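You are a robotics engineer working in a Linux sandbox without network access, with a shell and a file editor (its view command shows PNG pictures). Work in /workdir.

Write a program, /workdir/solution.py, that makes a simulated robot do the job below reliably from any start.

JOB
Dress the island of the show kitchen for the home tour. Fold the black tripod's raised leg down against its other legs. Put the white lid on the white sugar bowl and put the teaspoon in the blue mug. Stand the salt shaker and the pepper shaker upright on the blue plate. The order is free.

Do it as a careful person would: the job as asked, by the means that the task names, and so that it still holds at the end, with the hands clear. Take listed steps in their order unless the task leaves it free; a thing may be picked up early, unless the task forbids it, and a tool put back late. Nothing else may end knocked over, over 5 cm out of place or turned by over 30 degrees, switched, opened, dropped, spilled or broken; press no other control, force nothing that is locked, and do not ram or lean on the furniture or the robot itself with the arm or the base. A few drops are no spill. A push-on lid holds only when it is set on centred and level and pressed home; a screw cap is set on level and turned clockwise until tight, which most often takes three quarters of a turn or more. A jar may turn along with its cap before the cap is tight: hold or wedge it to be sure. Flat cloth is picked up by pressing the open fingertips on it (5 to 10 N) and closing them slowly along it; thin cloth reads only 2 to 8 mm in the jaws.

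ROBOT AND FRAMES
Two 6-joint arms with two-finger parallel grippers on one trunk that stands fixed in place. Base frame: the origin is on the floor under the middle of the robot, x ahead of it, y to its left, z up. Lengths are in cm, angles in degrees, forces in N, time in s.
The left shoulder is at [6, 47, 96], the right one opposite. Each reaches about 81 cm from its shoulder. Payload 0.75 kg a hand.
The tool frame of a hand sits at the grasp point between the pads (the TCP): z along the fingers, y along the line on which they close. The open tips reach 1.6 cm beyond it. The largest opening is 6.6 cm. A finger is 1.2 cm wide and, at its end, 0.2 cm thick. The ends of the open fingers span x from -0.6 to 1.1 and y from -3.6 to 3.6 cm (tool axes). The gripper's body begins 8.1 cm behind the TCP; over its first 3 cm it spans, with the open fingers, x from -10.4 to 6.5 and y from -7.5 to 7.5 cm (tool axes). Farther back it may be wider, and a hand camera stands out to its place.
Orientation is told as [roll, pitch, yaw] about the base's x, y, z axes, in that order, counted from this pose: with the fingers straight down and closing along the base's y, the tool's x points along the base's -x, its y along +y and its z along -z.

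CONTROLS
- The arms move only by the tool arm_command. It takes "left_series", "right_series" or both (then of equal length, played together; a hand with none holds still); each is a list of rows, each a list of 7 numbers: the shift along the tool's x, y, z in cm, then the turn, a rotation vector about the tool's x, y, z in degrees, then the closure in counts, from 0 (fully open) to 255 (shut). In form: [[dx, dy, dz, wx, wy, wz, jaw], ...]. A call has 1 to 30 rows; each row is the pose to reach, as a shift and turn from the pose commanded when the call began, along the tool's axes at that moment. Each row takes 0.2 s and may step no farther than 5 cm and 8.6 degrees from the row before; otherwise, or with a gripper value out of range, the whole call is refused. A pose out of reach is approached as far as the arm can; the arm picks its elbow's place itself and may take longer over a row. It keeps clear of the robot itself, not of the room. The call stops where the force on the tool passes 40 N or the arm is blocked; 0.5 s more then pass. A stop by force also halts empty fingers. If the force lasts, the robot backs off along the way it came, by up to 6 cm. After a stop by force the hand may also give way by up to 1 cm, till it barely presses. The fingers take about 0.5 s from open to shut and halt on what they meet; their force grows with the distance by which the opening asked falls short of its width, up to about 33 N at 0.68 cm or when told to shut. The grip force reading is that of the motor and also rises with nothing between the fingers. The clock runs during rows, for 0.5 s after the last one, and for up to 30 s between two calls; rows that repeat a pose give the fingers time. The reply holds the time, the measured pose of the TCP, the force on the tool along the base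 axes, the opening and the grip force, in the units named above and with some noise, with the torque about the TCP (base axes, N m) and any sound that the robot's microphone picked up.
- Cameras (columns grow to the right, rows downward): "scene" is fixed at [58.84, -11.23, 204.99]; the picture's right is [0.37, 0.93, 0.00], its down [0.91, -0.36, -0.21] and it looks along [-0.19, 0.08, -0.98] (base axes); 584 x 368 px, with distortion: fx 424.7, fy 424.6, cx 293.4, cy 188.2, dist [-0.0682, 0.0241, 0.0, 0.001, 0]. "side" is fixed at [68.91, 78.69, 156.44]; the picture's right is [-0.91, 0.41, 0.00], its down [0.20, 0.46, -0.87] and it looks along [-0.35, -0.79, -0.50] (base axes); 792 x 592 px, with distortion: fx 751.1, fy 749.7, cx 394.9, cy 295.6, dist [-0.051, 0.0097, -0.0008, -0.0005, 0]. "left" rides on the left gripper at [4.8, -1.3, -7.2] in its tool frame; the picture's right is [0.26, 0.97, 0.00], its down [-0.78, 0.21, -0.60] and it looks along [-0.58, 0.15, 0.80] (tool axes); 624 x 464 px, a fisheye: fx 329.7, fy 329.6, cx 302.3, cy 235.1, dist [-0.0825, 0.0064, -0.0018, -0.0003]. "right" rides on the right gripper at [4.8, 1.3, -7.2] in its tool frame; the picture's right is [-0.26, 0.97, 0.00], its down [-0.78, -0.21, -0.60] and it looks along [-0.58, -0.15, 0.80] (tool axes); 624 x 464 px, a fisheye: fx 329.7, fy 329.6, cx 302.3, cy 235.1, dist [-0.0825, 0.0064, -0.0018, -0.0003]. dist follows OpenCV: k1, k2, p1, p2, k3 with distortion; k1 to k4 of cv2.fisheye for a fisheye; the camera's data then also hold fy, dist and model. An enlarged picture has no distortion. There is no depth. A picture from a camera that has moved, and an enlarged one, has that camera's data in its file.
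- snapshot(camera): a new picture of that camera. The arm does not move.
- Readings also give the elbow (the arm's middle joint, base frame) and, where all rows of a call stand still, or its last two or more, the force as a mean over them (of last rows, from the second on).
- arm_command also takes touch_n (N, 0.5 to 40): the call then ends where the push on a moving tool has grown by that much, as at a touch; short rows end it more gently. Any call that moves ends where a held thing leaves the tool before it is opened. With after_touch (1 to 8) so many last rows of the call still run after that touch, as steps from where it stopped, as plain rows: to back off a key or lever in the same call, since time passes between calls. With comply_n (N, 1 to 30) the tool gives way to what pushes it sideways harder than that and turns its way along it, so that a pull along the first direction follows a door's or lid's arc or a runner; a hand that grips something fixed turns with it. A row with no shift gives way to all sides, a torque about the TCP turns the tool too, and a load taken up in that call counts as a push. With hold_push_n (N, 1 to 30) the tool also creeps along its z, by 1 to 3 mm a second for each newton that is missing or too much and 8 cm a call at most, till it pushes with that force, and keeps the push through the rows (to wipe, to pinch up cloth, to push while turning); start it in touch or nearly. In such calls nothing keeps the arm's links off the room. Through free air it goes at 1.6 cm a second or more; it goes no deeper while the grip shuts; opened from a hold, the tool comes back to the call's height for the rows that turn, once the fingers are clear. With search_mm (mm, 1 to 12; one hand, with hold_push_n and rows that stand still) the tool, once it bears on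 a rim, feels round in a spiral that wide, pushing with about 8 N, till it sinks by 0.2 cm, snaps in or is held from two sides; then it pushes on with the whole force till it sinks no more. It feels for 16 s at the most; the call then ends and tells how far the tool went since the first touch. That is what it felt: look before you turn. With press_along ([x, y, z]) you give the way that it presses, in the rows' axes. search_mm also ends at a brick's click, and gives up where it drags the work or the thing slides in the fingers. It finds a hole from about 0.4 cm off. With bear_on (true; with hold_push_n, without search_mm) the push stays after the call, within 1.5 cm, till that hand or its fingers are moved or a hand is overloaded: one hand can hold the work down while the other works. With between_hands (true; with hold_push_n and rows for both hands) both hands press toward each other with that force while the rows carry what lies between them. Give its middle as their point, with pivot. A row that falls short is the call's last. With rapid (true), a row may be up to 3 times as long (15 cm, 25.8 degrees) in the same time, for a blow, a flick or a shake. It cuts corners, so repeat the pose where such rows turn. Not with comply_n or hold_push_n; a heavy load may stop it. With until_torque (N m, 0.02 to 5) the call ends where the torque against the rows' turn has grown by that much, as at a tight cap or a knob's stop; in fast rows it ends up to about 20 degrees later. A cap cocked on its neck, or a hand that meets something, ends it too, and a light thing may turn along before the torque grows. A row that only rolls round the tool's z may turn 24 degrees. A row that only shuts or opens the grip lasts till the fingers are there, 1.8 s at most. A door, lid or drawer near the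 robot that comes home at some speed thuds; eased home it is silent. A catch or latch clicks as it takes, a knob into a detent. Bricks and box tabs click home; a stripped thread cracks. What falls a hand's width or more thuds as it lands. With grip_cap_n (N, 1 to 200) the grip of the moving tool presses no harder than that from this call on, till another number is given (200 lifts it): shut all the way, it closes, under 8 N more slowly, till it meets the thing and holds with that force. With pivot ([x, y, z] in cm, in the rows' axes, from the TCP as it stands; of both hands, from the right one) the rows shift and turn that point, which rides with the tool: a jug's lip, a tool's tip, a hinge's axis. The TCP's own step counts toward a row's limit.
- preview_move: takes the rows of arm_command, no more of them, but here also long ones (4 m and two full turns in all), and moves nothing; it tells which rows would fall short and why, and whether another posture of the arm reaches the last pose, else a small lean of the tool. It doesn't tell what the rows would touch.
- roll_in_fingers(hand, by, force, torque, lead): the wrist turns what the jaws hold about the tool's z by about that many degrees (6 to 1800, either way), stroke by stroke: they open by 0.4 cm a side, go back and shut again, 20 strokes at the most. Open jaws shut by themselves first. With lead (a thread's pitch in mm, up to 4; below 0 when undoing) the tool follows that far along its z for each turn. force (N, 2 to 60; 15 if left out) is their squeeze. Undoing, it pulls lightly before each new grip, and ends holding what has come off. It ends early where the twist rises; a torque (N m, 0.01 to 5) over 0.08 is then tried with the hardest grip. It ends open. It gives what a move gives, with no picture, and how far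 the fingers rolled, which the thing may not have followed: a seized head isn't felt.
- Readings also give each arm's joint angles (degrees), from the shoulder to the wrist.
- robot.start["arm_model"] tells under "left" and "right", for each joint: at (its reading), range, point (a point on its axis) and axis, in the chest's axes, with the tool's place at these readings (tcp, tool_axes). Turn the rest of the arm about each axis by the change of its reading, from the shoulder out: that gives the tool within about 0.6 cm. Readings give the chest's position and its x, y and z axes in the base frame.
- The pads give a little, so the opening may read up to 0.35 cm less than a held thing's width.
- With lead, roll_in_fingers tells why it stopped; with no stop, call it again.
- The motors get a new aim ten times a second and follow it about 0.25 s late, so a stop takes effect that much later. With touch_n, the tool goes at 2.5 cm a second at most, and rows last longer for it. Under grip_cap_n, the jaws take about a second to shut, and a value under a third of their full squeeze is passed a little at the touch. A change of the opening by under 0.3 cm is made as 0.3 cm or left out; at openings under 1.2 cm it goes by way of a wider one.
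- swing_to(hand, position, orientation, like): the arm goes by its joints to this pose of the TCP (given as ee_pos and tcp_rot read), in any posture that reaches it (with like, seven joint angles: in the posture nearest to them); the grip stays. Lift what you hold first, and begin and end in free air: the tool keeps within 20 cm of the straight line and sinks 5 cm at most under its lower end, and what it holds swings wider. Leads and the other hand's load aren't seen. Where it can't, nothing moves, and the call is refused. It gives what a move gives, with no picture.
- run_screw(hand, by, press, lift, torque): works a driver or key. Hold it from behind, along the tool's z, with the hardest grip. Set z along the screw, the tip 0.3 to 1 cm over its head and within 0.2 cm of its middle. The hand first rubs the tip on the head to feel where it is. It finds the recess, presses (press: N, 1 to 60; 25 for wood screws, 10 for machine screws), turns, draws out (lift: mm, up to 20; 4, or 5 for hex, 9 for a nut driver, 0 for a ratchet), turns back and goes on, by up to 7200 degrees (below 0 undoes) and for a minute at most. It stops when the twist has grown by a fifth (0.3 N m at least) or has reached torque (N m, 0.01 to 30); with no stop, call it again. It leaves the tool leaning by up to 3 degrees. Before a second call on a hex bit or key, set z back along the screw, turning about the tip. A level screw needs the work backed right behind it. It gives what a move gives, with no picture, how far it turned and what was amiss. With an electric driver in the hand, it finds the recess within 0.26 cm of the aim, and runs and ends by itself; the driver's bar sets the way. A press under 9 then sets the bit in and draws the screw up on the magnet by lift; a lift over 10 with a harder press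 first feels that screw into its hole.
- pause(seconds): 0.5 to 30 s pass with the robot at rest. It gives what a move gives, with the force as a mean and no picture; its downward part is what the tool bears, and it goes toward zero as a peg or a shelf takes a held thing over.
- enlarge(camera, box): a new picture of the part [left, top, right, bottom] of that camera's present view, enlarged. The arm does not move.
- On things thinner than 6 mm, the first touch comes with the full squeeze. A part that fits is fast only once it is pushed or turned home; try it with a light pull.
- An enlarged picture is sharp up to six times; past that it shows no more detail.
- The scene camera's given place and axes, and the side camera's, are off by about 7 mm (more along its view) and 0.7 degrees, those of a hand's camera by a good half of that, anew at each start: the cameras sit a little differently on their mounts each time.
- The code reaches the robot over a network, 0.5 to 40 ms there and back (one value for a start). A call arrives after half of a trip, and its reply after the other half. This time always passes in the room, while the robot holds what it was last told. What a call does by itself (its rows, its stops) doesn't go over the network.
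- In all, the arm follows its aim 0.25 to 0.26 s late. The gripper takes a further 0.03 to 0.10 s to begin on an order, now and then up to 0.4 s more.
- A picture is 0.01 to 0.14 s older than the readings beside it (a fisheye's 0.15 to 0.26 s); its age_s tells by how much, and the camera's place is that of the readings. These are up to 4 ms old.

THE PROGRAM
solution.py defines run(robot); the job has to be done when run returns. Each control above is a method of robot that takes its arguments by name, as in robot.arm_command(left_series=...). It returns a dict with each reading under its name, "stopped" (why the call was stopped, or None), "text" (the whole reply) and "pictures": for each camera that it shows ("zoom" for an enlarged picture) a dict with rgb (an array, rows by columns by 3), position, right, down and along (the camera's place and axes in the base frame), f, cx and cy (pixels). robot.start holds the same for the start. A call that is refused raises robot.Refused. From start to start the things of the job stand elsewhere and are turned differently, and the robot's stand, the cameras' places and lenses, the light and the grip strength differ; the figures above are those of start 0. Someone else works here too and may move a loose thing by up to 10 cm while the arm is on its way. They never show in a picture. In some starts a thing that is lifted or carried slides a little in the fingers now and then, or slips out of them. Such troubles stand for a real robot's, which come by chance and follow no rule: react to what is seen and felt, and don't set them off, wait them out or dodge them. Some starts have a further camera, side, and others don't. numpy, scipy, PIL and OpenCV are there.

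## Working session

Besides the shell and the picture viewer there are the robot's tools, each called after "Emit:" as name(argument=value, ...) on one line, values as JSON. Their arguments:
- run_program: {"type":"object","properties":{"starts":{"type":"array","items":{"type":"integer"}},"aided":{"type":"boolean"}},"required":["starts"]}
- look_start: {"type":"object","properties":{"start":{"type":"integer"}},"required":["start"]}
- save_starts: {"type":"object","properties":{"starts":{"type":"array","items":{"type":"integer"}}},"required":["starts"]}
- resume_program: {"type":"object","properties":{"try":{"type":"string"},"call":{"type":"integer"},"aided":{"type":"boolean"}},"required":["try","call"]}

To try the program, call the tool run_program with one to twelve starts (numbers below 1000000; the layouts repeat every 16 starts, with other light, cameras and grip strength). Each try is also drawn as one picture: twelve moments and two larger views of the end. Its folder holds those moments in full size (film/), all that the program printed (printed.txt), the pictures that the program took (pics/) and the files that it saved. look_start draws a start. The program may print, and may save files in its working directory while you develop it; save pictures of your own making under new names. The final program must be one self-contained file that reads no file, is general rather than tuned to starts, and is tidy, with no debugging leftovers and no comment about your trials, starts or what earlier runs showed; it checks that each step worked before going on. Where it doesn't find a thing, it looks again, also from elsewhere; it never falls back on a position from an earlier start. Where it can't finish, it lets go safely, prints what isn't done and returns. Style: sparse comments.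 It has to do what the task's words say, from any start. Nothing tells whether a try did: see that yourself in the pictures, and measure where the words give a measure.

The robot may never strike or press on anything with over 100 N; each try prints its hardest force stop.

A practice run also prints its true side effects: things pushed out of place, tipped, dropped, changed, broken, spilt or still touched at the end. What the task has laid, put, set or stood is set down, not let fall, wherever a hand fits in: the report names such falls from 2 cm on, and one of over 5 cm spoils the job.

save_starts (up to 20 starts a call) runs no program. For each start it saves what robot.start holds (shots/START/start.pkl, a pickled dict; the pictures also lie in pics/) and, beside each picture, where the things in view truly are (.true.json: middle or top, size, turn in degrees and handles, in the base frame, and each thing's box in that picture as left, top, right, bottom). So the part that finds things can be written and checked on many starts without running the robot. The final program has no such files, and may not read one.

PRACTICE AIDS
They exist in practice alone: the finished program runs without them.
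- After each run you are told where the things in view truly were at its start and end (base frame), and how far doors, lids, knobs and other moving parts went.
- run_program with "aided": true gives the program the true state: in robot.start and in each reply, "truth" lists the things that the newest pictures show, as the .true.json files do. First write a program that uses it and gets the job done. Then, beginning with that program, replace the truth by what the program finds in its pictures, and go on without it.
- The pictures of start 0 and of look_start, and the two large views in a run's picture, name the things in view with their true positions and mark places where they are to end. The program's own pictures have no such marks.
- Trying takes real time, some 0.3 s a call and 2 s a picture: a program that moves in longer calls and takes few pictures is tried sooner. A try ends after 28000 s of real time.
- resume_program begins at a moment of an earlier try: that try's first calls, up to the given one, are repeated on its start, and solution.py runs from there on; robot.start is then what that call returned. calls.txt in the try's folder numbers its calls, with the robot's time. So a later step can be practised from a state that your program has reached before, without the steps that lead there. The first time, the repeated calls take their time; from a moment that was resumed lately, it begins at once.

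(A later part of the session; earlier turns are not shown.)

```bash
cd /workdir; cat dev/src/30_route.py dev/src/40_survey.py
```

```text
# ---------------------------------------------------------------- keeping clear

# Cross-sections of a finger: tool z, lowest and highest x, inner and outer y beyond half the gap.
FINGER = np.array([[1.6, -0.25, 0.85, 0.0, 0.25], [0.0, -0.9, 1.25, 0.1, 0.8], [-2.0, -1.6, 1.7, 0.25, 1.75],
                   [-4.0, -2.35, 2.6, 0.4, 2.5], [-5.5, -2.75, 2.75, 0.5, 2.65], [-7.0, -2.1, 2.1, 0.5, 2.65]])


def box_points(*ranges, spacing=1.5):
    axes = [np.linspace(low, high, math.ceil((high - low) / spacing) + 1) for low, high in ranges]
    points = np.array(list(itertools.product(*axes)))
    return points[(points[..., None] == np.array(ranges)).any((1, 2))]


HAND_PARTS = [box_points((-2.2, 2.2), (-7.5, 7.5), (-10.5, -8.1), spacing=2.2),
              box_points((-3.4, 3.4), (-2.6, 2.6), (-22, -10), spacing=2.6),
              box_points((-11, -5), (-2.5, 2.5), (-14, -9), spacing=2.5),
              box_points((4.2, 6.4), (-2.3, 2.3), (-8.8, -7.0), spacing=2.3)]


def finger_parts(gap):
    depths = np.r_[1.6, 0.8, np.arange(0, -7.1, -1)]
    sections = list(zip(depths, *(np.interp(-depths, -FINGER[:, 0], FINGER[:, k]) for k in range(1, 5))))
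    parts = []
    for side in (-1, 1):
        rings = [[[x, side * (gap / 2 + y), z] for x in (x0, x1) for y in (y0, y1)] for z, x0, x1, y0, y1 in sections]
        parts += [np.array(a + b) for a, b in zip(rings, rings[1:])]
    return parts


@functools.lru_cache
def hand_points(gap):
    return np.unique(np.concatenate(HAND_PARTS + finger_parts(gap)), axis=0)


class Obstacles:
    """Upright posts (x, y, radius, top) on a level floor."""

    def __init__(self, posts=(), floor=TOP):
        self.posts, self.floor = np.reshape(posts, (-1, 4)), floor

    def __add__(self, other):
        return Obstacles(np.r_[self.posts, other.posts], max(self.floor, other.floor))

    @classmethod
    def around(cls, shape, pose):
        parts = [pose.apply(part) for layer in shape.layers for part in layer] + list(map(pose.apply, shape.unseen))
        middles = [(part.min(0) + part.max(0))[:2] / 2 for part in parts]
        return cls([[*c, norm(part[:, :2] - c).max(), part[:, 2].max()] for c, part in zip(middles, parts)])

    def taller(self, by):
        return Obstacles(self.posts + [0, 0, 0, by], self.floor)

    def drop(self, points):
        """How far the points can sink before one of them meets something."""
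        beside, above = self.gaps(points)
        return above[beside < 0].min(initial=points[:, 2].min() - self.floor)

    def gaps(self, points):
        """How far each point is beside, and above, each post."""
        return cdist(points[:, :2], self.posts[:, :2]) - self.posts[:, 2], points[:, 2:] - self.posts[:, 3]

    def clearance(self, points, floor=True):
        beside, above = self.gaps(points)
        apart = np.hypot(np.maximum(beside, 0), np.maximum(above, 0)) + np.minimum(np.maximum(beside, above), 0)
        return apart.min(initial=points[:, 2].min() - self.floor if floor else np.inf)

    def rise_needed(self, points, margin):
        beside, above = self.gaps(points)
        return (margin - above)[beside < margin].max(initial=max(self.floor + margin - points[:, 2].min(), 0))


def swept_points(arm, q, outline):
    """The outline that rides with the tool, and the underside of the forearm."""
    _, joints, axes = arm.chain(q)
    forearm = np.linspace(joints[2], joints[3], 9)[:, None] + 2.5 * np.outer((-1, 0, 1), axes[2]) - 3.5 * UP
    return np.r_[arm.true_pose(q).apply(outline), forearm.reshape(-1, 3)]


def joint_path(arm, start, end):
    count = math.ceil(max(np.abs(end - start).max() / 6, norm(arm.true_pose(end).p - arm.true_pose(start).p) / 2, 1))
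    return list(np.linspace(start, end, count + 1)[1:])


def straight_path(arm, start, end):
    a, b = arm.true_pose(start), arm.true_pose(end)
    count = math.ceil(max(norm(b.p - a.p) / 1.5, norm(to_rotvec(b.R @ a.R.T)) / 4, 1))
    path = [arm.joints_for(a.towards(b, (k + 1) / count)) for k in range(count - 1)] + [end]
    smooth = all(q is not None for q in path) and np.abs(np.diff([start] + path, axis=0)).max() < 25
    return path if smooth else None


def raised(arm, q, rise):
    """Joints that hold the tool this much higher, drawn in or tipped up where needed."""
    if rise < 0.05:
        return q
    pose = arm.true_pose(q)
    out = unit((pose.p - arm.shoulder) * [1, 1, 0])
    for tip, back in itertools.product((0, 5, 10, 20, 35, -10), (0, 1, 2, 4, 7)):
        higher = arm.joints_for(pose.nudged(np.r_[UP * rise - back * out, tip * np.cross(out, UP)]))
        if higher is not None and higher[2] > min(q[2], STRETCHED) - 8 and np.abs(higher - q).max() < 90:
            return higher
    return None


def route(arm, start, end, obstacles, outline, margin=1.8, level=False):
    """A way between two joint vectors that rises only as far as it must; with level, in a straight line."""
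    way = (straight_path if level else joint_path)(arm, start, end)
    if way is None:
        return None
    way = [start] + way
    clouds = [swept_points(arm, q, outline) for q in way]
    ends = [min(margin, obstacles.clearance(clouds[k])) for k in (0, -1)]
    travel = np.r_[0, np.cumsum(norm(np.diff(clouds, axis=0)).max(1))]
    margins = np.minimum(margin, np.minimum(ends[0] + 0.4 * travel, ends[1] + 0.4 * (travel[-1] - travel)))
    for extra in (-0.1, 0.8, 2.0):
        rises = np.array([obstacles.rise_needed(cloud, m + extra) for cloud, m in zip(clouds, margins)])
        rises = (ndimage.maximum_filter1d(rises, 3) - 0.8 * np.abs(travel - travel[:, None])).max(1)
        stops = [start] + [raised(arm, q, rise) for q, rise in zip(way, rises)] + [end]
        if any(q is None for q in stops):
            return None
        path = [q for a, b in zip(stops, stops[1:]) for q in straight_path(arm, a, b) or joint_path(arm, a, b)]
        if min(obstacles.clearance(swept_points(arm, q, outline)) for q in path) > min(*ends, 0.7 * margin) - 0.2:
            return path
    return None


# ---------------------------------------------------------------- finding things from above

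COUNTER_COLOUR = np.array([1.14, 0.96, 0.9])


def ramp(value, low, high):
    return np.clip((value - low) / (high - low), 0, 1)


class Survey(Edges):
    """The overhead picture, turned to look straight down, with the tone of each pixel."""

    def __init__(self, mosaic):
        grid, view = Grid(0.1), copy.copy(mosaic)
        view.rgb, seen = mosaic.sample(grid.points(TOP))
        view.pose = Pose(mosaic.pose.p, np.array([[0.0, 1, 0], [1, 0, 0], [0, 0, -1]]))
        view.focal = np.full(2, (view.pose.p[2] - TOP) / grid.step)
        view.centre = (view.pose.p[:2] - grid.low)[::-1] / grid.step
        super().__init__(view)
        colours = blur(view.rgb, 1.0)
        middle = np.median(colours[240:500, 350:1250][seen[240:500, 350:1250]], 0)
        red, green, blue = np.moveaxis(np.log((colours + 4) / (middle + 4) * COUNTER_COLOUR, dtype=np.float32), -1, 0)
        plain = 1 - ramp(np.hypot(red - blue, 2 * green - red - blue), 0.13, 0.26)
        dark = 1 - ramp(green, -0.7, -0.2)
        small = plain - cv2.morphologyEx(blur(plain, 2), cv2.MORPH_OPEN, disc(26))
        contrast = blur(norm(self.slopes), 3)
        self.tones = {"grey": plain * seen, "white": plain * ramp(green, 0.05, 0.35), "dark": dark * seen,
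                      "blue": ramp(blue - red, 0.25, 0.5), "steel": np.maximum(small, 0) * (1 - dark)}
        self.tones["shade"] = self.tones["grey"] * (1 - self.tones["white"])
        self.tones["chrome"] = self.tones["steel"] * ramp(contrast, 0.03, 0.09)
        self.foreign = seen & ((plain * green > 0.4) | (green < -1.1) | (red - green > 0.7))
        self.claimed, self.spectra = np.zeros_like(self.hidden), {}

    def correlate(self, name, image, kernel):
        """The image's correlation with a kernel that is centred on pixel zero, at half the size."""
        if name not in self.spectra:
            self.spectra[name] = fft.fft2(sum(image[i::2, j::2] for i in (0, 1) for j in (0, 1)) / 4)
        return fft.ifft2(self.spectra[name] * np.conj(fft.fft2(kernel))).real

    def candidates(self, shape, count, base=TOP, rest=np.eye(3)):
        """Poses at which the shape's top layer matches the picture's edges and tone best."""
        top = replace(shape, layers=shape.layers[:1])
        height = base + (np.concatenate(top.parts) @ rest[2]).mean()
        middle = np.array([56.0, 2.0, base])
        centre = self.view.project([*middle[:2], height])
        size = np.array(self.hidden.shape) // 2
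        best, turns = np.zeros(size), np.zeros(size)
        for yaw in [0] if shape.round else range(0, 360, 4):
            pose = Pose(middle, rot_z(yaw) @ rest)
            points, normals = self.outline(top, pose)
            columns, rows = np.round((self.view.project(pose.apply(points)) - centre) / 2).astype(int).T
            lines = np.zeros(size, np.complex64)
            np.add.at(lines, (rows, columns), np.square(normals @ [1, 1j]) / len(points))
            area = np.roll(self.tone_weights(top, pose)[0][::2, ::2], -np.round(centre[::-1] / 2).astype(int), (0, 1))
            tone = np.maximum(self.correlate(shape.tones[0], self.tones[shape.tones[0]], 4 * area), 0)
            match = (self.correlate("edges", self.directions, lines) + 0.3) * tone
            turns, best = np.where(match > best, yaw, turns), np.maximum(best, match)
        peaks = np.argwhere((best == ndimage.maximum_filter(best, 11)) & (best > 0.02))
        peaks = peaks[np.argsort(-best[tuple(peaks.T)])[:count]]
        rays = np.c_[(2 * peaks[:, ::-1] + 0.5 - self.view.centre) / self.view.focal, np.ones(len(peaks))]
        places = meet_plane(self.view.pose.p, rays @ self.view.pose.R.T, height)
        return [Pose(np.r_[place[:2], base], rot_z(turns[tuple(peak)]) @ rest) for place, peak in zip(places, peaks)]

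    def tone_weights(self, shape, pose):
        """For each layer, weights that average over it; what surrounds a slim thing counts against it."""
        covered, weights = np.zeros_like(self.hidden), []
        for layer in shape.layers:
            before = covered.copy()
            draw_parts(self.view, layer, pose, covered)
            weights.append((covered - before) / np.float32(cv2.countNonZero(covered - before) + 1))
        if shape.tones[0] in ("steel", "chrome", "dark"):
            band = cv2.dilate(covered, disc(6)) - cv2.dilate(covered, disc(2))
            weights[0] -= band / np.float32(cv2.countNonZero(band) + 1)
        return weights

    def rating(self, shape, pose):
        shares = [np.vdot(self.tones[tone], w) for tone, w in zip(shape.tones, self.tone_weights(shape, pose))]
        return fit_score([self], shape, pose) * min(shares)

    def find(self, shape, least, count=5, **placement):
        """The poses at which the shape is rated above least, best first."""
        rated = []
        for pose in self.candidates(shape, count, **placement):
            x, _ = search([self], shape, on_counter(pose), [0.6, 0.6] if shape.round else [0.8, 0.8, 4], tries=200)
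            rated.append((self.rating(shape, on_counter(pose)(x)), on_counter(pose)(x)))
        found = []
        for rating, pose in sorted(rated, key=lambda entry: -entry[0]):
            if rating > least and all(norm(pose.p - other.p) > 3.5 for other in found):
                found.append(pose)
        return found

    def claim(self, shape, pose):
        """Keep what has been recognised from being taken for something else as well."""
        covered = np.zeros_like(self.hidden)
        draw_parts(self.view, shape.parts + shape.unseen, pose, covered)
        self.claimed |= cv2.dilate(covered, disc(8))
        for tone in ("steel", "chrome"):
            self.tones[tone] = self.tones[tone] * (1 - cv2.dilate(covered, disc(2)))
            self.spectra.pop(tone, None)

    def first(self, shape, least):
        for pose in self.find(shape, least):
            self.claim(replace(shape, unseen=[]) if shape is MUG else shape, pose)
            return pose
        return None

    def handle_turn(self, mug):
        body = np.zeros_like(self.hidden)
        draw_parts(self.view, MUG.parts, mug, body)
        beyond = (self.tones["blue"] - 0.4) * (1 - cv2.dilate(body, disc(2)))

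        def blueness(yaw):
            handle = np.zeros_like(body)
            draw_parts(self.view, MUG_HANDLE, Pose(mug.p, rot_z(yaw)), handle)
            return beyond[handle > 0].sum()

        return rot_z(max(range(0, 360, 4), key=blueness))

    def mouth(self, mug):
        """The relative brightness of what shows within the mug's rim."""
        points = Grid(0.1, (-3, -3), (3, 3)).points(MUG_RIM)
        light = np.log(blur(self.view.sample(mug.p + points)[0].mean(-1), 1.0) + 12)[norm(points[..., :2]) < 3]
        return light - np.median(light)

    def leg_opening(self, tripod):
        return max(range(54), key=lambda opening: fit_score([self], UPPER_LEG, tripod @ leg_pose(opening)))

    def clutter(self, beyond):
        """Posts round whatever else stands on the counter beyond some x; only a white plate is low."""
        plate = self.first(replace(PLATE, tones=("white",)), 0.15)
        posts = [[*plate.p[:2], 10.0, TOP + 3.5]] if plate else []
        grid = Grid(0.1)
        other = (blur(self.foreign, 4) > 0.5) & (self.claimed == 0) & (grid.points(TOP)[..., 0] > beyond)
        depth = cv2.distanceTransform(np.uint8(other), cv2.DIST_L2, 5)
        while depth.max() > 13:
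            cell = np.unravel_index(depth.argmax(), depth.shape)
            posts.append([*grid.at(cell, 0)[:2], grid.step * depth[cell] + 1, TOP + 12])
            cv2.circle(depth, cell[::-1], int(depth[cell]) + 10, 0, -1)
        return Obstacles(posts)


@dataclass
class Things:
    """Where everything is; None or missing where it has not been found."""
    tripod: Pose = None
    opening: float = None
    lid: Pose = None
    bowl: Pose = None
    covered: bool = False
    mug: Pose = None
    mouth: np.ndarray = None
    filled: bool = False
    spoon: Pose = None
    plate: Pose = None
    shakers: list = field(default_factory=list)
    clutter: Obstacles = Obstacles()

    def on_plate(self, shaker):
        return self.plate is not None and norm((shaker.p - self.plate.p)[:2]) < PLATE_FLAT - SHAKER_RADIUS + 0.4

    def loose_shakers(self):
        return [shaker for shaker in self.shakers if not self.on_plate(shaker)]

    def obstacles(self, *without):
        things = [(TRIPOD, self.tripod), (LID, self.lid), (COVERED_BOWL if self.covered else BOWL, self.bowl),
                  (FILLED_MUG if self.filled else MUG, self.mug), (SPOON, self.spoon), (PLATE, self.plate),
                  *[(SHAKER, shaker) for shaker in self.shakers]]
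        if self.tripod and all(self.tripod is not other for other in without):
            things += [(LEG, self.tripod @ leg_pose(self.opening + doubt)) for doubt in (-4, 5)]
        return sum((Obstacles.around(shape, pose) for shape, pose in things
                    if pose and all(pose is not other for other in without)), self.clutter)


def find_things(survey, empty_mouth=None):
    things = Things(tripod=survey.first(TRIPOD, 0.14), mug=survey.first(MUG, 0.15), bowl=survey.first(BOWL, 0.45))
    if things.tripod:
        things.opening = survey.leg_opening(things.tripod)
        survey.claim(LEG, things.tripod @ leg_pose(things.opening))
    if things.mug:
        things.mug = Pose(things.mug.p, survey.handle_turn(things.mug))
        survey.claim(MUG, things.mug)
        things.mouth = survey.mouth(things.mug)
        things.filled = empty_mouth is not None and np.mean(np.abs(things.mouth - empty_mouth) > 0.2) > 0.02
    if things.bowl:
        things.lid = survey.first(LID, 0.55)
    else:
        things.bowl = survey.first(COVERED_BOWL, 0.5)
        things.covered = things.bowl is not None
    things.plate = next(iter(survey.find(PLATE, 0.4, count=2)), None)
    things.spoon = survey.first(SPOON, 0.45 if things.filled else 0.33)
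    things.filled &= things.spoon is None
    for cap in survey.find(CAP, 0.14, count=8)[:2]:
        if things.on_plate(cap):
            top = cap.p + 8.1 * UP
            cap = Pose(meet_plane(survey.view.pose.p, top - survey.view.pose.p, top[2] + PLATE_FLOOR) - 8.1 * UP)
        things.shakers.append(cap)
    for shape, pose in [(PLATE, things.plate)] * bool(things.plate) + [(SHAKER, shaker) for shaker in things.shakers]:
        survey.claim(shape, pose)
    things.clutter = survey.clutter(things.tripod.p[0] if things.tripod else 45)
    return things
```

```bash
cd /workdir; cat dev/src/50_plan.py
```

```text
# ---------------------------------------------------------------- planning

STAND_OFF, LIFT = 5.0, 1.8
PAD_X = 0.3
YAWS = range(0, 360, 15)


def grip_at(point, axes, depth):
    """The tool's pose, in a thing's frame, that has this point on the pads at tool z = depth."""
    return Pose(point - axes @ [PAD_X, 0, depth], axes)


def spoon_grip(lean, roll):
    """The handle's edges pinched with the fingertips, which lean toward the spoon's bowl."""
    height = 0.08 + 0.55 * math.sin(math.radians(abs(lean)))
    return grip_at(np.array([-3.2, 0, height]), hand_axes(0, lean, roll), 1.6)


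@dataclass
class Cargo:
    """A kind of thing to carry."""
    name: str
    shape: Shape
    spine: list  # two points on its long axis
    width: float
    held_gaps: tuple  # the least and the most that the fingers read while they hold it
    wide: float  # the openings to take it and to leave it
    loose: float
    slides: tuple  # how far it may slide along and across its spine, and pivot
    slack: float  # how far from its place it may be let go
    grips: list  # (tool pose in its frame, cost) pairs


LID_CARGO = Cargo(
    "lid", LID, [(0, 0, 0), (0, 0, 4)], width=1.9, held_gaps=(0.7, 2.4), wide=4.6, loose=3.6,
    slides=(0.7, 0.9, 25), slack=0.35,
    grips=[(grip_at(KNOB_HEIGHT * UP, hand_axes(0, tilt), 0.75), ((tilt - 45) / 18) ** 2)
           for tilt in (15, 30, 45, 54, 62)])
SPOON_CARGO = Cargo(
    "teaspoon", SPOON, [(7, 0, 0.7), (-3.2, 0, 0.45)], width=0.8, held_gaps=(0.3, 1.2), wide=3.2, loose=2.4,
    slides=(2.5, 0.4, 30), slack=1.5,
    grips=[(spoon_grip(lean, roll), ((lean - 28) / 35) ** 2) for lean in (-35, -20, 0, 24, 35, 46) for roll in (0, 180)])
SHAKER_CARGO = Cargo(
    "shaker", SHAKER, [(0, 0, 0), (0, 0, 5)], width=3.9, held_gaps=(2.5, 4.5), wide=FULL_GAP, loose=5.6,
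    slides=(2.8, 0.9, 20), slack=0.7,
    grips=[(grip_at(height * UP, hand_axes(0, tilt), 0.3), ((tilt - 50) / 18) ** 2 + 1.5 * (height - 4))
           for height in (4.0, 4.8) for tilt in (32, 44, 54, 61, 67)])


@dataclass
class Goal:
    """Where a thing may go, as (pose, cost) pairs, and what it goes onto.

    It arrives hover away, pauses near away, and comes down halfway between upright and its stem.
    """
    places: list
    hover: float = LIFT
    near: float = 1.1
    holder: str = None
    stem: tuple = (0, 0, 0)

    def above(self, place, height):
        return place.shifted(height * unit(UP + place.R @ self.stem))


def upright_places(spot, cost=0.0):
    return [(Pose(spot, rot_z(yaw)), cost) for yaw in YAWS]


def on_bowl(arms, things):
    return Goal(upright_places(things.bowl.p + LID_SEAT * UP), hover=2.4, holder="bowl")


def in_mug(arms, things):
    """Bowl end just over the mug's floor, handle leaning toward the rim."""
    places = []
    for lean, short in itertools.product((-22, -12, 12, 22), (0.4, 1.0)):
        points = SPOON.points @ rot_y(90 - lean).T
        height = MUG_FLOOR + short - points[:, 2].min()
        at_rim = points[np.abs(points[:, 2] + height - MUG_RIM).argmin(), 0]
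        rest = Pose(np.array([-np.sign(lean) * (MUG_MOUTH - 1.6) - at_rim, 0, height]), rot_y(90 - lean))
        places += [(Pose(things.mug.p, rot_z(yaw)) @ rest, 0.5 * (abs(lean) < 20) + 4 * (short - 0.4)) for yaw in YAWS]
    return Goal(places, hover=11.0, near=9.5, holder="mug", stem=(-1, 0, 0))


def on_plate(arms, things):
    """Clear of a shaker that is on the plate already, or else leaving room for the second one opposite."""
    spots = [things.plate.p + rot_z(yaw) @ [2.9, 0, PLATE_FLOOR] for yaw in range(0, 360, 30)]
    standing = [shaker for shaker in things.shakers if things.on_plate(shaker)]
    places = []
    for spot, opposite in zip(spots, np.roll(spots, len(spots) // 2, 0)):
        if not standing:
            taken = things.obstacles(*things.shakers) + Obstacles.around(SHAKER, Pose(spot))
            goal = Goal(upright_places(opposite))
            later = [cost + stance.cost for arm, (grip, cost) in itertools.product(arms, SHAKER_CARGO.grips[1:5])
                     for stance in stances(arm, grip, goal, SHAKER_CARGO.loose, taken, keep=1)]
            places += upright_places(spot, min(later, default=50))
        elif min(norm((spot - other.p)[:2]) for other in standing) > 2 * SHAKER_RADIUS + 0.9:
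            places += upright_places(spot)
    return Goal(places, hover=4.0, holder="plate")


def free_places(cargo, source, things):
    """Poses on the bare counter round where a thing was found, no nearer to the edge than it was."""
    obstacles, outline = things.obstacles(source), cargo.shape.points[::7]
    edge = min(source.apply(outline)[:, 0].min(), things.mug.p[0] - 10 if things.mug else np.inf)
    places = []
    for x, y in itertools.product((0, 4, 9), range(-12, 13, 4)):
        for yaw in range(0, 360, 30):
            pose = Pose(np.r_[source.p[:2] + (x, y), TOP + 0.2], rot_z(heading(source.R[:, 0]) + yaw))
            points = pose.apply(outline)
            if points[:, 0].min() > edge - 0.3 and obstacles.clearance(points, floor=False) > 1.5:
                places.append((pose, math.hypot(x, y) / 12))
    return places


def backed(tool, by=STAND_OFF):
    return tool.shifted(-by * tool.R[:, 2])


def strain(q):
    """Grows as the arm stretches, the wrist straightens, or a joint nears its limit."""
    excess = [(57 - q[2]) / 9, (28 - q[4]) / 6, (q[4] - 112) / 6, (abs(q[3]) - 115) / 20, (abs(q[5]) - 145) / 15]
    return np.square(np.maximum(excess, 0)).sum() + 0.3 * (q[3] / 90) ** 2 if q[2] > 34 else np.inf


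def crowding(clearance, wanted=2.0, least=0.35):
    return 4 * (max(wanted - clearance, 0) / (wanted - least)) ** 2 if clearance > least else np.inf


@dataclass
class Stance:
    """A way to have the hand at a thing: the joints there, backed off, and above."""
    cost: float
    thing: Pose
    joints: list


def stances(arm, grip, goal, gap, obstacles, keep=6):
    """The best stances with this grip on a thing at any of the goal's places."""
    hand, found = hand_points(gap), []
    for pose, cost in goal.places:
        tool = pose @ grip
        q = arm.joints_for(tool)
        if q is not None and strain(q) < np.inf:
            joints = [q, arm.joints_for(backed(tool)), arm.joints_for(goal.above(pose, goal.hover) @ grip)]
            if all(other is not None and np.abs(other - q).max() < 50 for other in joints):
                found.append(Stance(cost + max(map(strain, joints)), pose, joints))
    best = []
    for stance in sorted(found, key=lambda stance: stance.cost):
        if len(best) >= keep and stance.cost > best[keep - 1].cost:
            break
        heights = (stance.thing @ grip).apply(hand)[:, 2] - TOP
        clearance = min(obstacles.clearance(swept_points(arm, q, hand), floor=False) for q in stance.joints)
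        stance.cost += crowding(clearance) + crowding(heights[hand[:, 2] < -3].min(), wanted=1.5, least=0.5)
        stance.cost += crowding(heights.min(), wanted=0, least=-0.15)
        best = sorted(best + [stance], key=lambda stance: stance.cost)
    return [stance for stance in best[:keep] if stance.cost < np.inf]


def laden(cargo, grip):
    """The outline of the hand with a thing in it."""
    return np.r_[hand_points(cargo.width), grip.inverse().apply(cargo.shape.points[::5])]


def wrist_turn(start, end):
    return (np.abs(start - end)[3:].max() / 120) ** 2


def carry_route(arm, cargo, grip, start, end, obstacles):
    """Low over the bare counter, and over things with room for the cargo to slide in the fingers."""
    return route(arm, start, end, obstacles.taller(1.0), laden(cargo, grip), level=cargo.shape.round)


@dataclass
class Transfer:
    cost: float
    arm: Arm
    source: Pose
    grip: Pose
    pick: Stance
    place: Stance
    goal: Goal
    approach: list = None


def picks_of(arm, cargo, grip, source, obstacles, keep=6):
    turns = [(source @ Pose(np.zeros(3), rot_z(yaw)), 0) for yaw in (YAWS if cargo.shape.round else [0])]
    return stances(arm, grip, Goal(turns), cargo.wide, obstacles, keep)


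def plan_transfer(arms, cargo, sources, goal, things):
    """The cheapest way to take one of the sources to the goal, or None."""
    options = []
    for source in sources:
        others = things.obstacles(source)
        for arm, (grip, cost) in itertools.product(arms, cargo.grips):
            picks = picks_of(arm, cargo, grip, source, others)
            ends = stances(arm, grip, goal, cargo.loose, others, keep=12) if picks else []
            options += [Transfer(cost + pick.cost + place.cost + wrist_turn(pick.joints[2], place.joints[2]),
                                 arm, source, grip, pick, place, goal) for pick in picks for place in ends]
    for option in sorted(options, key=lambda option: option.cost)[:150]:
        arm, pick, others = option.arm, option.pick, things.obstacles(option.source)
        if carry_route(arm, cargo, option.grip, pick.joints[2], option.place.joints[2], others):
            option.approach = route(arm, arm.read, pick.joints[1], things.obstacles(), hand_points(cargo.wide), 4.0)
            if option.approach:
                return option
    return None


def plan_staging(arms, cargo, source, goal, things):
    """A way to lay a thing elsewhere on the counter, from where it is easy to take it to the goal."""
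    others = things.obstacles(source)
    finishes = [(arm, grip, cost + end.cost) for arm, (grip, cost) in itertools.product(arms, cargo.grips)
                for end in stances(arm, grip, goal, cargo.loose, others, keep=1)]
    places = []
    for pose, cost in free_places(cargo, source, things):
        onward = [rest + pick.cost for arm, grip, rest in finishes
                  for pick in stances(arm, grip, Goal([(pose, 0)]), cargo.wide, others)]
        if onward:
            places.append((pose, cost + min(onward)))
    return plan_transfer(arms, cargo, [source], Goal(places), things)


def plan_delivery(arm, cargo, grip, goal, obstacles):
    """A stance at the goal for what the hand holds, and the way there."""
    ends = stances(arm, grip, goal, cargo.loose, obstacles, keep=25)
    for place in sorted(ends, key=lambda place: place.cost + wrist_turn(arm.read, place.joints[2])):
        path = carry_route(arm, cargo, grip, arm.read, place.joints[2], obstacles)
        if path:
            return place, path
    raise Trouble(f"no safe way found to set the {cargo.name} down")


PRESS_LEVER = 8.0
WIDEST_OPENING = 56


def pressing(tripod, opening, axes, beyond=0.0):
    """The tool's pose with the shut fingertips on the upper leg's back, or this far beyond it."""
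    leg = tripod @ leg_pose(opening)
    tips = np.concatenate([part[:4] for part in finger_parts(0) if part[0, 2] > 1.5]) @ axes.T
    lead = tips.mean(0) + leg.R[:, 2] * ((tips - tips.mean(0)) @ leg.R[:, 2]).min()
    return Pose(leg.apply([-PRESS_LEVER, 0, LEG_BACK - beyond]) - lead, axes)


def plan_fold(arms, things):
    """An arm, tool axes with which it can press the leg all the way down, and the way there."""
    tripod, hand, options = things.tripod, hand_points(0), []
    others = things.obstacles(tripod)
    openings = (min(things.opening + 8, WIDEST_OPENING), things.opening / 2, 0)
    for arm, yaw, tilt, roll in itertools.product(arms, YAWS, (0, 15, 30, 42), (0, 180)):
        axes = hand_axes(yaw, tilt, roll)
        joints = [arm.joints_for(pressing(tripod, opening, axes)) for opening in openings]
        if any(q is None for q in joints) or np.ptp(joints, axis=0).max() > 60:
            continue
        slant = max(angle_between(-axes[:, 2], (tripod @ leg_pose(opening)).R[:, 2]) for opening in openings)
        cost = max(map(strain, joints)) + (slant / 45) ** 2
        for q, opening in zip(joints, openings):
            leg = Obstacles.around(LEG, tripod @ leg_pose(opening))
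            cost += crowding(others.clearance(swept_points(arm, q, hand)))
            cost += crowding(leg.clearance(swept_points(arm, q, hand[hand[:, 2] < -3])), least=0)
        options.append((cost, arm, axes))
    for cost, arm, axes in sorted(options, key=lambda option: option[0])[:20]:
        entry = arm.joints_for(backed(pressing(tripod, openings[0], axes), 3))
        path = cost < np.inf and entry is not None and route(arm, arm.read, entry, things.obstacles(), hand, 4.0)
        if path:
            return arm, axes, path
    raise Trouble("no safe way found to the tripod's leg")
```

```bash
cd /workdir; cat dev/src/60_job.py; cat dev/t_log.py
```

```text
# ---------------------------------------------------------------- the job

# Tool position (left arm; mirrored for the right), turn from the arm's own direction, tilt and roll.
CALIBRATION_VIEWS = [(42, 25, 114, 0, 0, 0), (35, 35, 115, 30, 50, 0), (50, 35, 114, 75, 50, 0),
                     (35, 20, 114, 90, 40, -165), (35, 35, 115, 45, 50, -150), (55, 20, 115, 0, 50, 150),
                     (35, 35, 115, -45, 40, 150), (40, 5, 114, -30, 50, 0)]
OVER_EVERYTHING = Obstacles(floor=TOP + 17.5)
OVER_THE_THINGS = Obstacles(floor=TOP + 10)
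HOLDERS = {"bowl": BOWL, "mug": MUG, "plate": PLATE}
FOLDED = 4
AWKWARD = 14
RECOGNISED = 0.25


class Moved(Trouble):
    """A thing is not where it was last seen."""


def parked(arm):
    return arm.joints_for(Pose(np.array([23, arm.outward * 64, 118.0]), hand_axes(arm.outward * 45, 0)))


def is_parked(arm):
    return norm(arm.pose.p - arm.true_pose(parked(arm)).p) < 3


def confirm(sights, name, shape, pose):
    """The pose of a thing that should still be about where it was found."""
    spread = [0.6, 0.6] if shape.round and pose.R[2, 2] > 0.9 else [0.6, 0.6, 5]
    x, score = search(sights, shape, on_counter(pose), spread)
    if score < RECOGNISED or (np.abs(x) > 1.5 * np.array(spread)).any():
        raise Moved(f"the {name} is not where it was")
    return on_counter(pose)(x)


@dataclass
class Load:
    """What a hand holds, where it was taken from, and its pose in the tool's frame."""
    arm: Arm
    cargo: Cargo
    source: Pose
    held: Pose

    @property
    def pose(self):
        return self.arm.pose @ self.held

    def tool_for(self, pose):
        return pose @ self.held.inverse()

    def apart(self, one, other):
        return norm(one.apply(self.cargo.spine) - other.apply(self.cargo.spine)).max()

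    def gripped(self):
        return self.cargo.held_gaps[0] < self.arm.gap < self.cargo.held_gaps[1]

    def measure(self, sights):
        """Fit how the thing sits in the fingers, which changes when it slides."""
        tool, shape, slides = self.arm.pose, self.cargo.shape, np.array(self.cargo.slides)
        foot, head = self.held.apply(self.cargo.spine)
        along, closing = unit((head - foot) * [1, 0, 1]), np.array([0.0, 1, 0])
        axes = np.array([along, np.cross(closing, along), closing])
        pivot = foot + along * (([PAD_X, 0, 0.8] - foot) @ along)

        def placing(x):
            x = np.r_[x, np.zeros(6 - len(x))]
            return tool @ Pose(pivot + x[[0, 1, 3]] @ axes, from_rotvec(x[[5, 4, 2]] @ axes)) @ self.held.shifted(-pivot)

        best, to_beat = self.pose, max(fit_score(sights, shape, self.pose), RECOGNISED)
        for x, _ in search(sights, shape, placing, 0.2 * slides), wide_search(sights, shape, placing, slides):
            pose = placing(refine(sights, shape, placing, np.r_[x, 0, 0, 0], [*2 * slides, 0.4, 6, 6]))
            score = fit_score(sights, shape, pose) - 0.03 * min(self.apart(pose, self.pose) / self.cargo.slack, 2)
            if score > to_beat:
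                best, to_beat = pose, score
        self.held = tool.inverse() @ best


class Job:
    def __init__(self, robot):
        self.robot = robot
        self.arms = [Arm(robot, side) for side in ("left", "right")]
        self.scene = View(robot.start["pictures"]["scene"])
        self.grain = self.load = self.empty_mouth = None
        self.things, self.obstacles = Things(), OVER_EVERYTHING

    # ------------------------------------------------------------ looking

    def calibrate(self):
        for arm in self.arms:
            arm.swing(parked(arm))
        mosaic = overhead_mosaic(self.robot)
        grain, hand = GrainMap(mosaic), hand_points(FULL_GAP)
        for arm in self.arms:
            for x, y, z, turn, tilt, roll in CALIBRATION_VIEWS:
                place = np.array([x, y * arm.outward, z], float)
                azimuth = heading(place - arm.shoulder) - turn * arm.outward
                q = arm.joints_for(Pose(place, hand_axes(azimuth, tilt, roll * arm.outward)))
                path = q is not None and route(arm, arm.read, q, OVER_EVERYTHING, hand)
                if path:
                    arm.hurry(path)
                    arm.look(grain, rough=True)
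            self.park(arm)
        self.scene.pose = mosaic.pose.nudged(calibrate_overhead(self.arms, mosaic.pose))
        self.grain = GrainMap(mosaic.placed(self.scene.pose))

    def overview(self):
        return find_things(Survey(overhead_mosaic(self.robot).placed(self.scene.pose)), self.empty_mouth)

    def survey(self):
        for arm in self.arms:
            self.park(arm)
        self.things = self.overview()
        self.obstacles = self.things.obstacles()

    def glance(self, arm, point):
        """The edges in an enlarged overhead picture round a point, without the hand."""
        size = np.array(self.scene.rgb.shape[1::-1])
        span = size * 0.07 * self.scene.focal[0] / (self.scene.pose.p[2] - TOP)
        corner = np.clip(self.scene.project(point) - span / 2, 0, size - 1 - span)
        picture = self.robot.enlarge(camera="scene", box=np.r_[corner, corner + span].tolist())["pictures"]["zoom"]
        return Edges(View(picture).placed(self.scene.pose)).without(HAND_PARTS + finger_parts(arm.gap), arm.pose)

    def close_up(self, arm):
        return Edges(arm.look(self.grain)).without(finger_parts(arm.gap), arm.pose)

    def watch(self, load):
        """Check the grip and measure the load; returns the pictures with the load masked."""
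        if not load.gripped():
            raise Trouble(f"the {load.cargo.name} is not between the fingers")
        sights = [self.close_up(load.arm), self.glance(load.arm, load.pose.p)]
        load.measure(sights)
        return [edges.without(load.cargo.shape.parts, load.pose) for edges in sights]

    # ------------------------------------------------------------ getting clear

    @staticmethod
    def rise(arm, floor, outline):
        """Lift the hand till the outline is over this height, or as far as the arm can."""
        needed = floor + 1 - arm.pose.apply(outline)[:, 2].min()
        for share in (1, 0.6, 0.3):
            q = raised(arm, arm.read, share * needed)
            path = q is not None and straight_path(arm, arm.read, q)
            if path and needed > 0.5:
                return arm.follow(path)

    def park(self, arm):
        if not is_parked(arm):
            obstacles, hand = self.obstacles + OVER_THE_THINGS, hand_points(round(arm.gap, 1))
            self.rise(arm, obstacles.floor, hand)
            path = route(arm, arm.read, parked(arm), obstacles, hand, 3.0)
            if path:
                arm.hurry(path)
            else:
                self.rise(arm, OVER_EVERYTHING.floor, hand)
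        if not arm.aim_known or not is_parked(arm):
            arm.swing(parked(arm))

    @staticmethod
    def withdraw(arm):
        """Back the fingers out along their own line, as far as the arm can."""
        for distance in (STAND_OFF, 3.0, 1.5):
            if arm.joints_for(backed(arm.pose, distance)) is not None:
                return arm.move(backed(arm.pose, distance), step=0.8)

    def recover(self):
        """Set down what is held and get the hands out from among the things."""
        for action in (self.put_back, self.lower_and_let_go):
            if self.load:
                with reported():
                    action(self.load)
        self.load = None
        for arm in self.arms:
            if not is_parked(arm):
                with reported():
                    self.withdraw(arm)

    def put_back(self, load):
        if load.cargo.width > 1 and load.arm.gap < 0.3:
            self.load = None
            return
        self.deliver(load, Goal(free_places(load.cargo, load.source, self.things)))

    def lower_and_let_go(self, load):
        arm = load.arm
        drop = self.obstacles.drop(arm.pose.apply(laden(load.cargo, load.held.inverse())))
        with reported():
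            arm.move(arm.pose.shifted(-max(drop - 0.2, 0) * UP), step=0.5, learn=False)
        self.let_go(load)

    # ------------------------------------------------------------ the steps

    def fold_leg(self):
        arm, axes, path = plan_fold(self.arms, self.things)
        arm.open_to(0)
        arm.hurry(path)
        tripod = self.things.tripod
        tripod = confirm([self.glance(arm, tripod.apply([6, 0, 3]))], "tripod", TRIPOD, tripod)
        widest = min(self.things.opening + 8, WIDEST_OPENING)
        arm.move(pressing(tripod, widest, axes), within=0.2)
        tripod = confirm([self.glance(arm, tripod.apply([6, 0, 3]))], "tripod", TRIPOD, tripod)
        arc = [arm.joints_for(pressing(tripod, opening, axes)) for opening in np.linspace(widest, 0, 24)]
        if any(q is None for q in arc):
            raise Trouble("the tripod's leg is out of reach")
        arm.follow(arc, learn=False)
        arm.move(pressing(tripod, 0, axes, beyond=0.5), step=0.3, learn=False)
        arm.move(backed(pressing(tripod, 15, axes), 2), learn=False)

    def take(self, cargo, plan):
        """Close in on a thing, looking again at each stage, then grasp and lift it."""
        arm, thing = plan.arm, plan.pick.thing
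        arm.open_to(cargo.wide)
        arm.hurry(plan.approach)
        thing = confirm([self.close_up(arm), self.glance(arm, thing.p)], cargo.name, cargo.shape, thing)
        for distance, step, within in ((1.4, 1.0, 0.2), (0, 0.4, 0.12)):
            arm.move(backed(thing @ plan.grip, distance), step, within)
            thing = confirm([self.close_up(arm)], cargo.name, cargo.shape, thing)
        if norm((thing @ plan.grip).p - arm.pose.p) > 0.3:
            arm.move(thing @ plan.grip, step=0.4, within=0.15)
        arm.open_to(cargo.width + 0.6, rows=4)
        arm.open_to(0)
        load = Load(arm, cargo, plan.source, arm.pose.inverse() @ thing)
        if not load.gripped():
            arm.open_to(cargo.wide, rows=3)
            raise Trouble(f"the fingers missed the {cargo.name}")
        self.load, self.obstacles = load, self.things.obstacles(plan.source)
        arm.move(arm.pose.shifted(LIFT * UP), step=0.6)
        self.watch(load)
        return load

    def holder_shift(self, sights, name):
        """How far the thing that takes the load has shifted since the survey."""
        before = getattr(self.things, name)
        shift = confirm(sights, name, HOLDERS[name], before).p - before.p
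        return shift if norm(shift) > 0.15 else np.zeros(3)

    def set_down(self, load, goal, place):
        """Lower a load from above its place in stages; tells whether it has come to rest there."""
        arm, planned, target = load.arm, load.held, place
        for height in (goal.near, 0):
            sights = self.watch(load)
            if load.apart(load.held, planned) > 0.6:
                return False
            if goal.holder:
                target = place.shifted(self.holder_shift(sights, goal.holder))
            arm.move(load.tool_for(goal.above(target, max(height, goal.near))), within=0.3 * load.cargo.slack)
        arm.move(load.tool_for(target).shifted(-0.1 * UP), step=max(0.25, goal.near / 15), learn=False)
        sights = self.watch(load)
        if goal.holder:
            target = place.shifted(self.holder_shift(sights, goal.holder))
        return load.apart(load.pose, target) < load.cargo.slack

    def deliver(self, load, goal):
        """Carry a load to a goal and set it down; when it slides in the fingers, the way is planned anew."""
        arm = load.arm
        for _ in range(5):
            place, path = plan_delivery(arm, load.cargo, load.held.inverse(), goal, self.obstacles)
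            arm.follow(path)
            over = arm.pose
            try:
                if self.set_down(load, goal, place.thing):
                    return self.let_go(load)
            finally:
                if self.load and norm(over.p - arm.pose.p) > 0.5:
                    arm.move(Pose(over.p, arm.pose.R), step=0.6)
        raise Trouble(f"the {load.cargo.name} does not come to rest")

    def let_go(self, load):
        arm, cargo = load.arm, load.cargo
        self.obstacles += Obstacles.around(cargo.shape, load.pose)
        arm.open_to(max(arm.gap, 0.9) + 0.5)
        self.load = None
        arm.open_to(cargo.loose, rows=2)
        self.withdraw(arm)

    def find_again(self, load, name):
        """Look for a holder that has been moved, if need be with the hand taken back out of the view."""
        arm, things = load.arm, self.things
        seen = self.overview()
        if getattr(seen, name) is None:
            height = HOLDERS[name].points[:, 2].max()
            goal = Goal(free_places(load.cargo, load.source, things), hover=height + 2)
            obstacles = self.obstacles + Obstacles(floor=TOP + height)
            arm.follow(plan_delivery(arm, load.cargo, load.held.inverse(), goal, obstacles)[1])
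            seen = self.overview()
        if getattr(seen, name) is None:
            raise Trouble(f"the {name} is not to be seen")
        things.shakers = [shaker for shaker in things.shakers if shaker is load.source or not things.on_plate(shaker)]
        things.shakers += [shaker for shaker in seen.shakers
                           if seen.on_plate(shaker) and norm((shaker.p - load.pose.p)[:2]) > 2 * SHAKER_RADIUS]
        setattr(things, name, getattr(seen, name))
        self.obstacles = things.obstacles(load.source)

    def carry(self, cargo, sources, aim):
        goal = aim(self.arms, self.things)
        plan = plan_transfer(self.arms, cargo, sources, goal, self.things)
        if plan is None or plan.cost > AWKWARD:
            staged = plan_staging(self.arms, cargo, sources[0], goal, self.things)
            plan = staged if staged and (plan is None or staged.cost < plan.cost - 3) else plan
        if plan is None:
            raise Trouble(f"no safe way found to carry the {cargo.name}")
        load = self.take(cargo, plan)
        try:
            self.deliver(load, plan.goal)
        except Moved:
            self.find_again(load, goal.holder)
            self.deliver(load, aim(self.arms, self.things))

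    def place_lid(self):
        self.carry(LID_CARGO, [self.things.lid], on_bowl)

    def place_spoon(self):
        self.empty_mouth = self.things.mouth
        self.carry(SPOON_CARGO, [self.things.spoon], in_mug)

    def place_shaker(self):
        self.carry(SHAKER_CARGO, self.things.loose_shakers(), on_plate)

    def open_steps(self):
        """Each step that is not done yet, with its action if the things for it have been found."""
        things = self.things
        standing = len(things.shakers) - len(things.loose_shakers())
        steps = [("fold the tripod's leg", things.tripod and things.opening <= FOLDED, things.tripod, self.fold_leg),
                 ("put the lid on the bowl", things.covered, things.lid and things.bowl, self.place_lid),
                 ("put the teaspoon in the mug", things.filled, things.spoon and things.mug, self.place_spoon)]
        steps += [(f"stand the {order} shaker on the plate", standing > k, things.loose_shakers() and things.plate,
                   self.place_shaker) for k, order in enumerate(("first", "second"))]
        return {name: action if ready else None for name, done, ready, action in steps if not done}

    def run(self):
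        self.calibrate()
        tries = collections.Counter()
        while True:
            self.survey()
            steps = self.open_steps()
            name = next((name for name, action in steps.items() if action and tries[name] < 4), None)
            if name is None:
                return list(steps)
            tries[name] += 1
            try:
                steps[name]()
            except Trouble as trouble:
                print(f"Trying to {name}: {trouble}")
                self.recover()


@contextlib.contextmanager
def reported():
    try:
        yield
    except Trouble as trouble:
        print(f"Going on although {trouble}")


def run(robot):
    undone = Job(robot).run()
    print("Not done: " + "; ".join(undone) if undone else "The island is dressed.")


# ---- development logging (not part of the final program)
import pickle as _pk, time as _tm, traceback as _tb
np.set_printoptions(precision=2, suppress=True, linewidth=200)
_LOG = {"n": 0, "t0": _tm.time(), "rec": [], "clock": 0}
def _log(*a):
    with open("log.txt", "a") as f: print("%4d/%4d" % (_tm.time() - _LOG["t0"], _LOG["clock"]), *a, file=f)
def _wrap(owner, name, after):
    get = (lambda: globals()[name]) if owner is None else (lambda: owner.__dict__[name])
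    raw = get(); static = isinstance(raw, staticmethod); fn = raw.__func__ if static else raw
    def w(*a, **k):
        try: r = fn(*a, **k)
        except Trouble as e:
            if not getattr(e, "seen", 0): _log("TROUBLE in", name, e); e.seen = 1
            raise
        after(r, *a, **k); return r
    if owner is None: globals()[name] = w
    else: setattr(owner, name, staticmethod(w) if static else w)
def _name(shape): return next((k for k, v in globals().items() if v is shape), "?")
def _tr(r, arm, reply):
    _LOG["clock"] = reply.get("clock", 0); arm.force = np.array(reply[arm.side + "_contact_force"]); arm.gf = reply[arm.side + "_grasp_force"]
_wrap(Arm, "take_readings", _tr)
_wrap(Arm, "command", lambda *a, **k: None)
_wrap(Arm, "line", lambda *a, **k: None)
_wrap(Arm, "follow", lambda r, arm, path, learn=True: _log("   follow", arm.side[0], len(path), "at", arm.pose.p, "err", (arm.pose.p - arm.true_pose(path[-1]).p), "q", arm.read.round().astype(int), "F", arm.force.round().astype(int), "gap", arm.gap))
_wrap(Arm, "open_to", lambda r, arm, gap, rows=1: _log("   jaw", round(gap, 2), "->", arm.gap, arm.gf))
def _shot(sights, shape, pose, tag):
    ns = []
    for edges in sights:
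        _LOG["n"] += 1; v = edges.view; ns.append(_LOG["n"])
        im = np.ascontiguousarray(v.rgb[..., ::-1]); im = (255 * (im / 255.) ** .75).astype(np.uint8)
        cv2.drawContours(im, cv2.findContours(edges.hidden, cv2.RETR_LIST, cv2.CHAIN_APPROX_NONE)[0], -1, (255, 128, 0), 1)
        px = v.project(pose.apply(edges.outline(shape, pose)[0][::3]))
        for p in px[edges.visible(px)]: cv2.circle(im, (int(round(p[0])), int(round(p[1]))), 1, (0, 0, 255), -1)
        cv2.putText(im, "%d %s" % (_LOG["n"], tag), (5, 20), 0, .6, (0, 255, 0), 2)
        cv2.imwrite("v%03d.jpg" % _LOG["n"], im)
        _pk.dump(dict(view=v.__dict__ | {"pose": (v.pose.p, v.pose.R), "rgb": cv2.imencode(".jpg", v.rgb, [1, 96])[1]}, hidden=np.packbits(edges.hidden), shape=_name(shape), pose=(pose.p, pose.R), tag=tag), open("v%03d.pkl" % _LOG["n"], "wb"))
    return "#" + ",".join(map(str, ns))
def _scores(sights, shape, pose): return np.array([fit_score([e], shape, pose) for e in sights])
_confirm = confirm
def confirm(sights, name, shape, pose, *a):
    try: r = _confirm(sights, name, shape, pose, *a)
    except Trouble as e:
        _log("  confirm FAILED", name, _shot(sights, shape, pose, name + " failed"), _scores(sights, shape, pose)); e.seen = 1
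        raise
    _log("  confirm", name, _shot(sights, shape, r, name), _scores(sights, shape, r), "shift", (r.p - pose.p)[:2], round(norm(to_rotvec(r.R @ pose.R.T)), 1))
    return r
_measure = Load.measure
def _m(load, sights):
    before = load.pose; _measure(load, sights); w = load.pose; sh = load.cargo.shape
    _log("  held", load.cargo.name, _shot(sights, sh, w, "held"), _scores(sights, sh, before), "->", _scores(sights, sh, w), "moved", w.p - before.p, "turn %.1f" % norm(to_rotvec(w.R @ before.R.T)), "at", w.p, "axis", unit(w.R @ np.diff(load.cargo.spine, axis=0)[0]), "gap", load.arm.gap)
Load.measure = _m
def _things(r, survey, *a):
    _LOG["n"] += 1
    cv2.imwrite("s%03d.jpg" % _LOG["n"], survey.view.rgb[..., ::-1], [1, 95])
    _pk.dump(survey.view.__dict__ | {"pose": (survey.view.pose.p, survey.view.pose.R), "rgb": None}, open("s%03d.pkl" % _LOG["n"], "wb"))
    _log("SURVEY #%d" % _LOG["n"], {k: (v.p[:2].round(2).tolist() if isinstance(v, Pose) else [s.p.round(2).tolist() for s in v] if isinstance(v, list) else v) for k, v in r.__dict__.items() if k not in ("clutter", "mouth")})
_wrap(None, "find_things", _things)
_wrap(None, "plan_transfer", lambda r, arms, cargo, src, goal, th: _log("PLAN", cargo.name, goal.holder, r and (r.arm.side, round(r.cost, 1), round(angle_between((r.pick.thing @ r.grip).R[:, 2], -UP)))))
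_wrap(None, "plan_delivery", lambda r, *a: _log("DELIVER", r[0].thing.p, round(r[0].cost, 1), len(r[1])))
_wrap(Job, "set_down", lambda r, job, load, goal, place: _log("  SET_DOWN", r, "apart %.2f" % load.apart(load.pose, place)))
_wrap(Job, "watch", lambda *a: None)
_wrap(Job, "take", lambda *a: None)
_wrap(None, "plan_fold", lambda r, *a: _log("FOLD", r[0].side))
def _cal(r, job):
    _log("CALIBRATED", [len(a.sightings) for a in job.arms], np.array([a.sight_errors(a.calibration).std() for a in job.arms]))
    _pk.dump([a.calibration for a in job.arms], open("cal.pkl", "wb"))
_wrap(Job, "calibrate", _cal)
_run = run
def run(robot):
    try: _run(robot)
    except Exception: _log(_tb.format_exc()); print(_tb.format_exc()[-600:])
    _log("END", _tm.strftime("%H:%M:%S", _tm.gmtime(_LOG["t0"])), _tm.strftime("%H:%M:%S", _tm.gmtime()))
```

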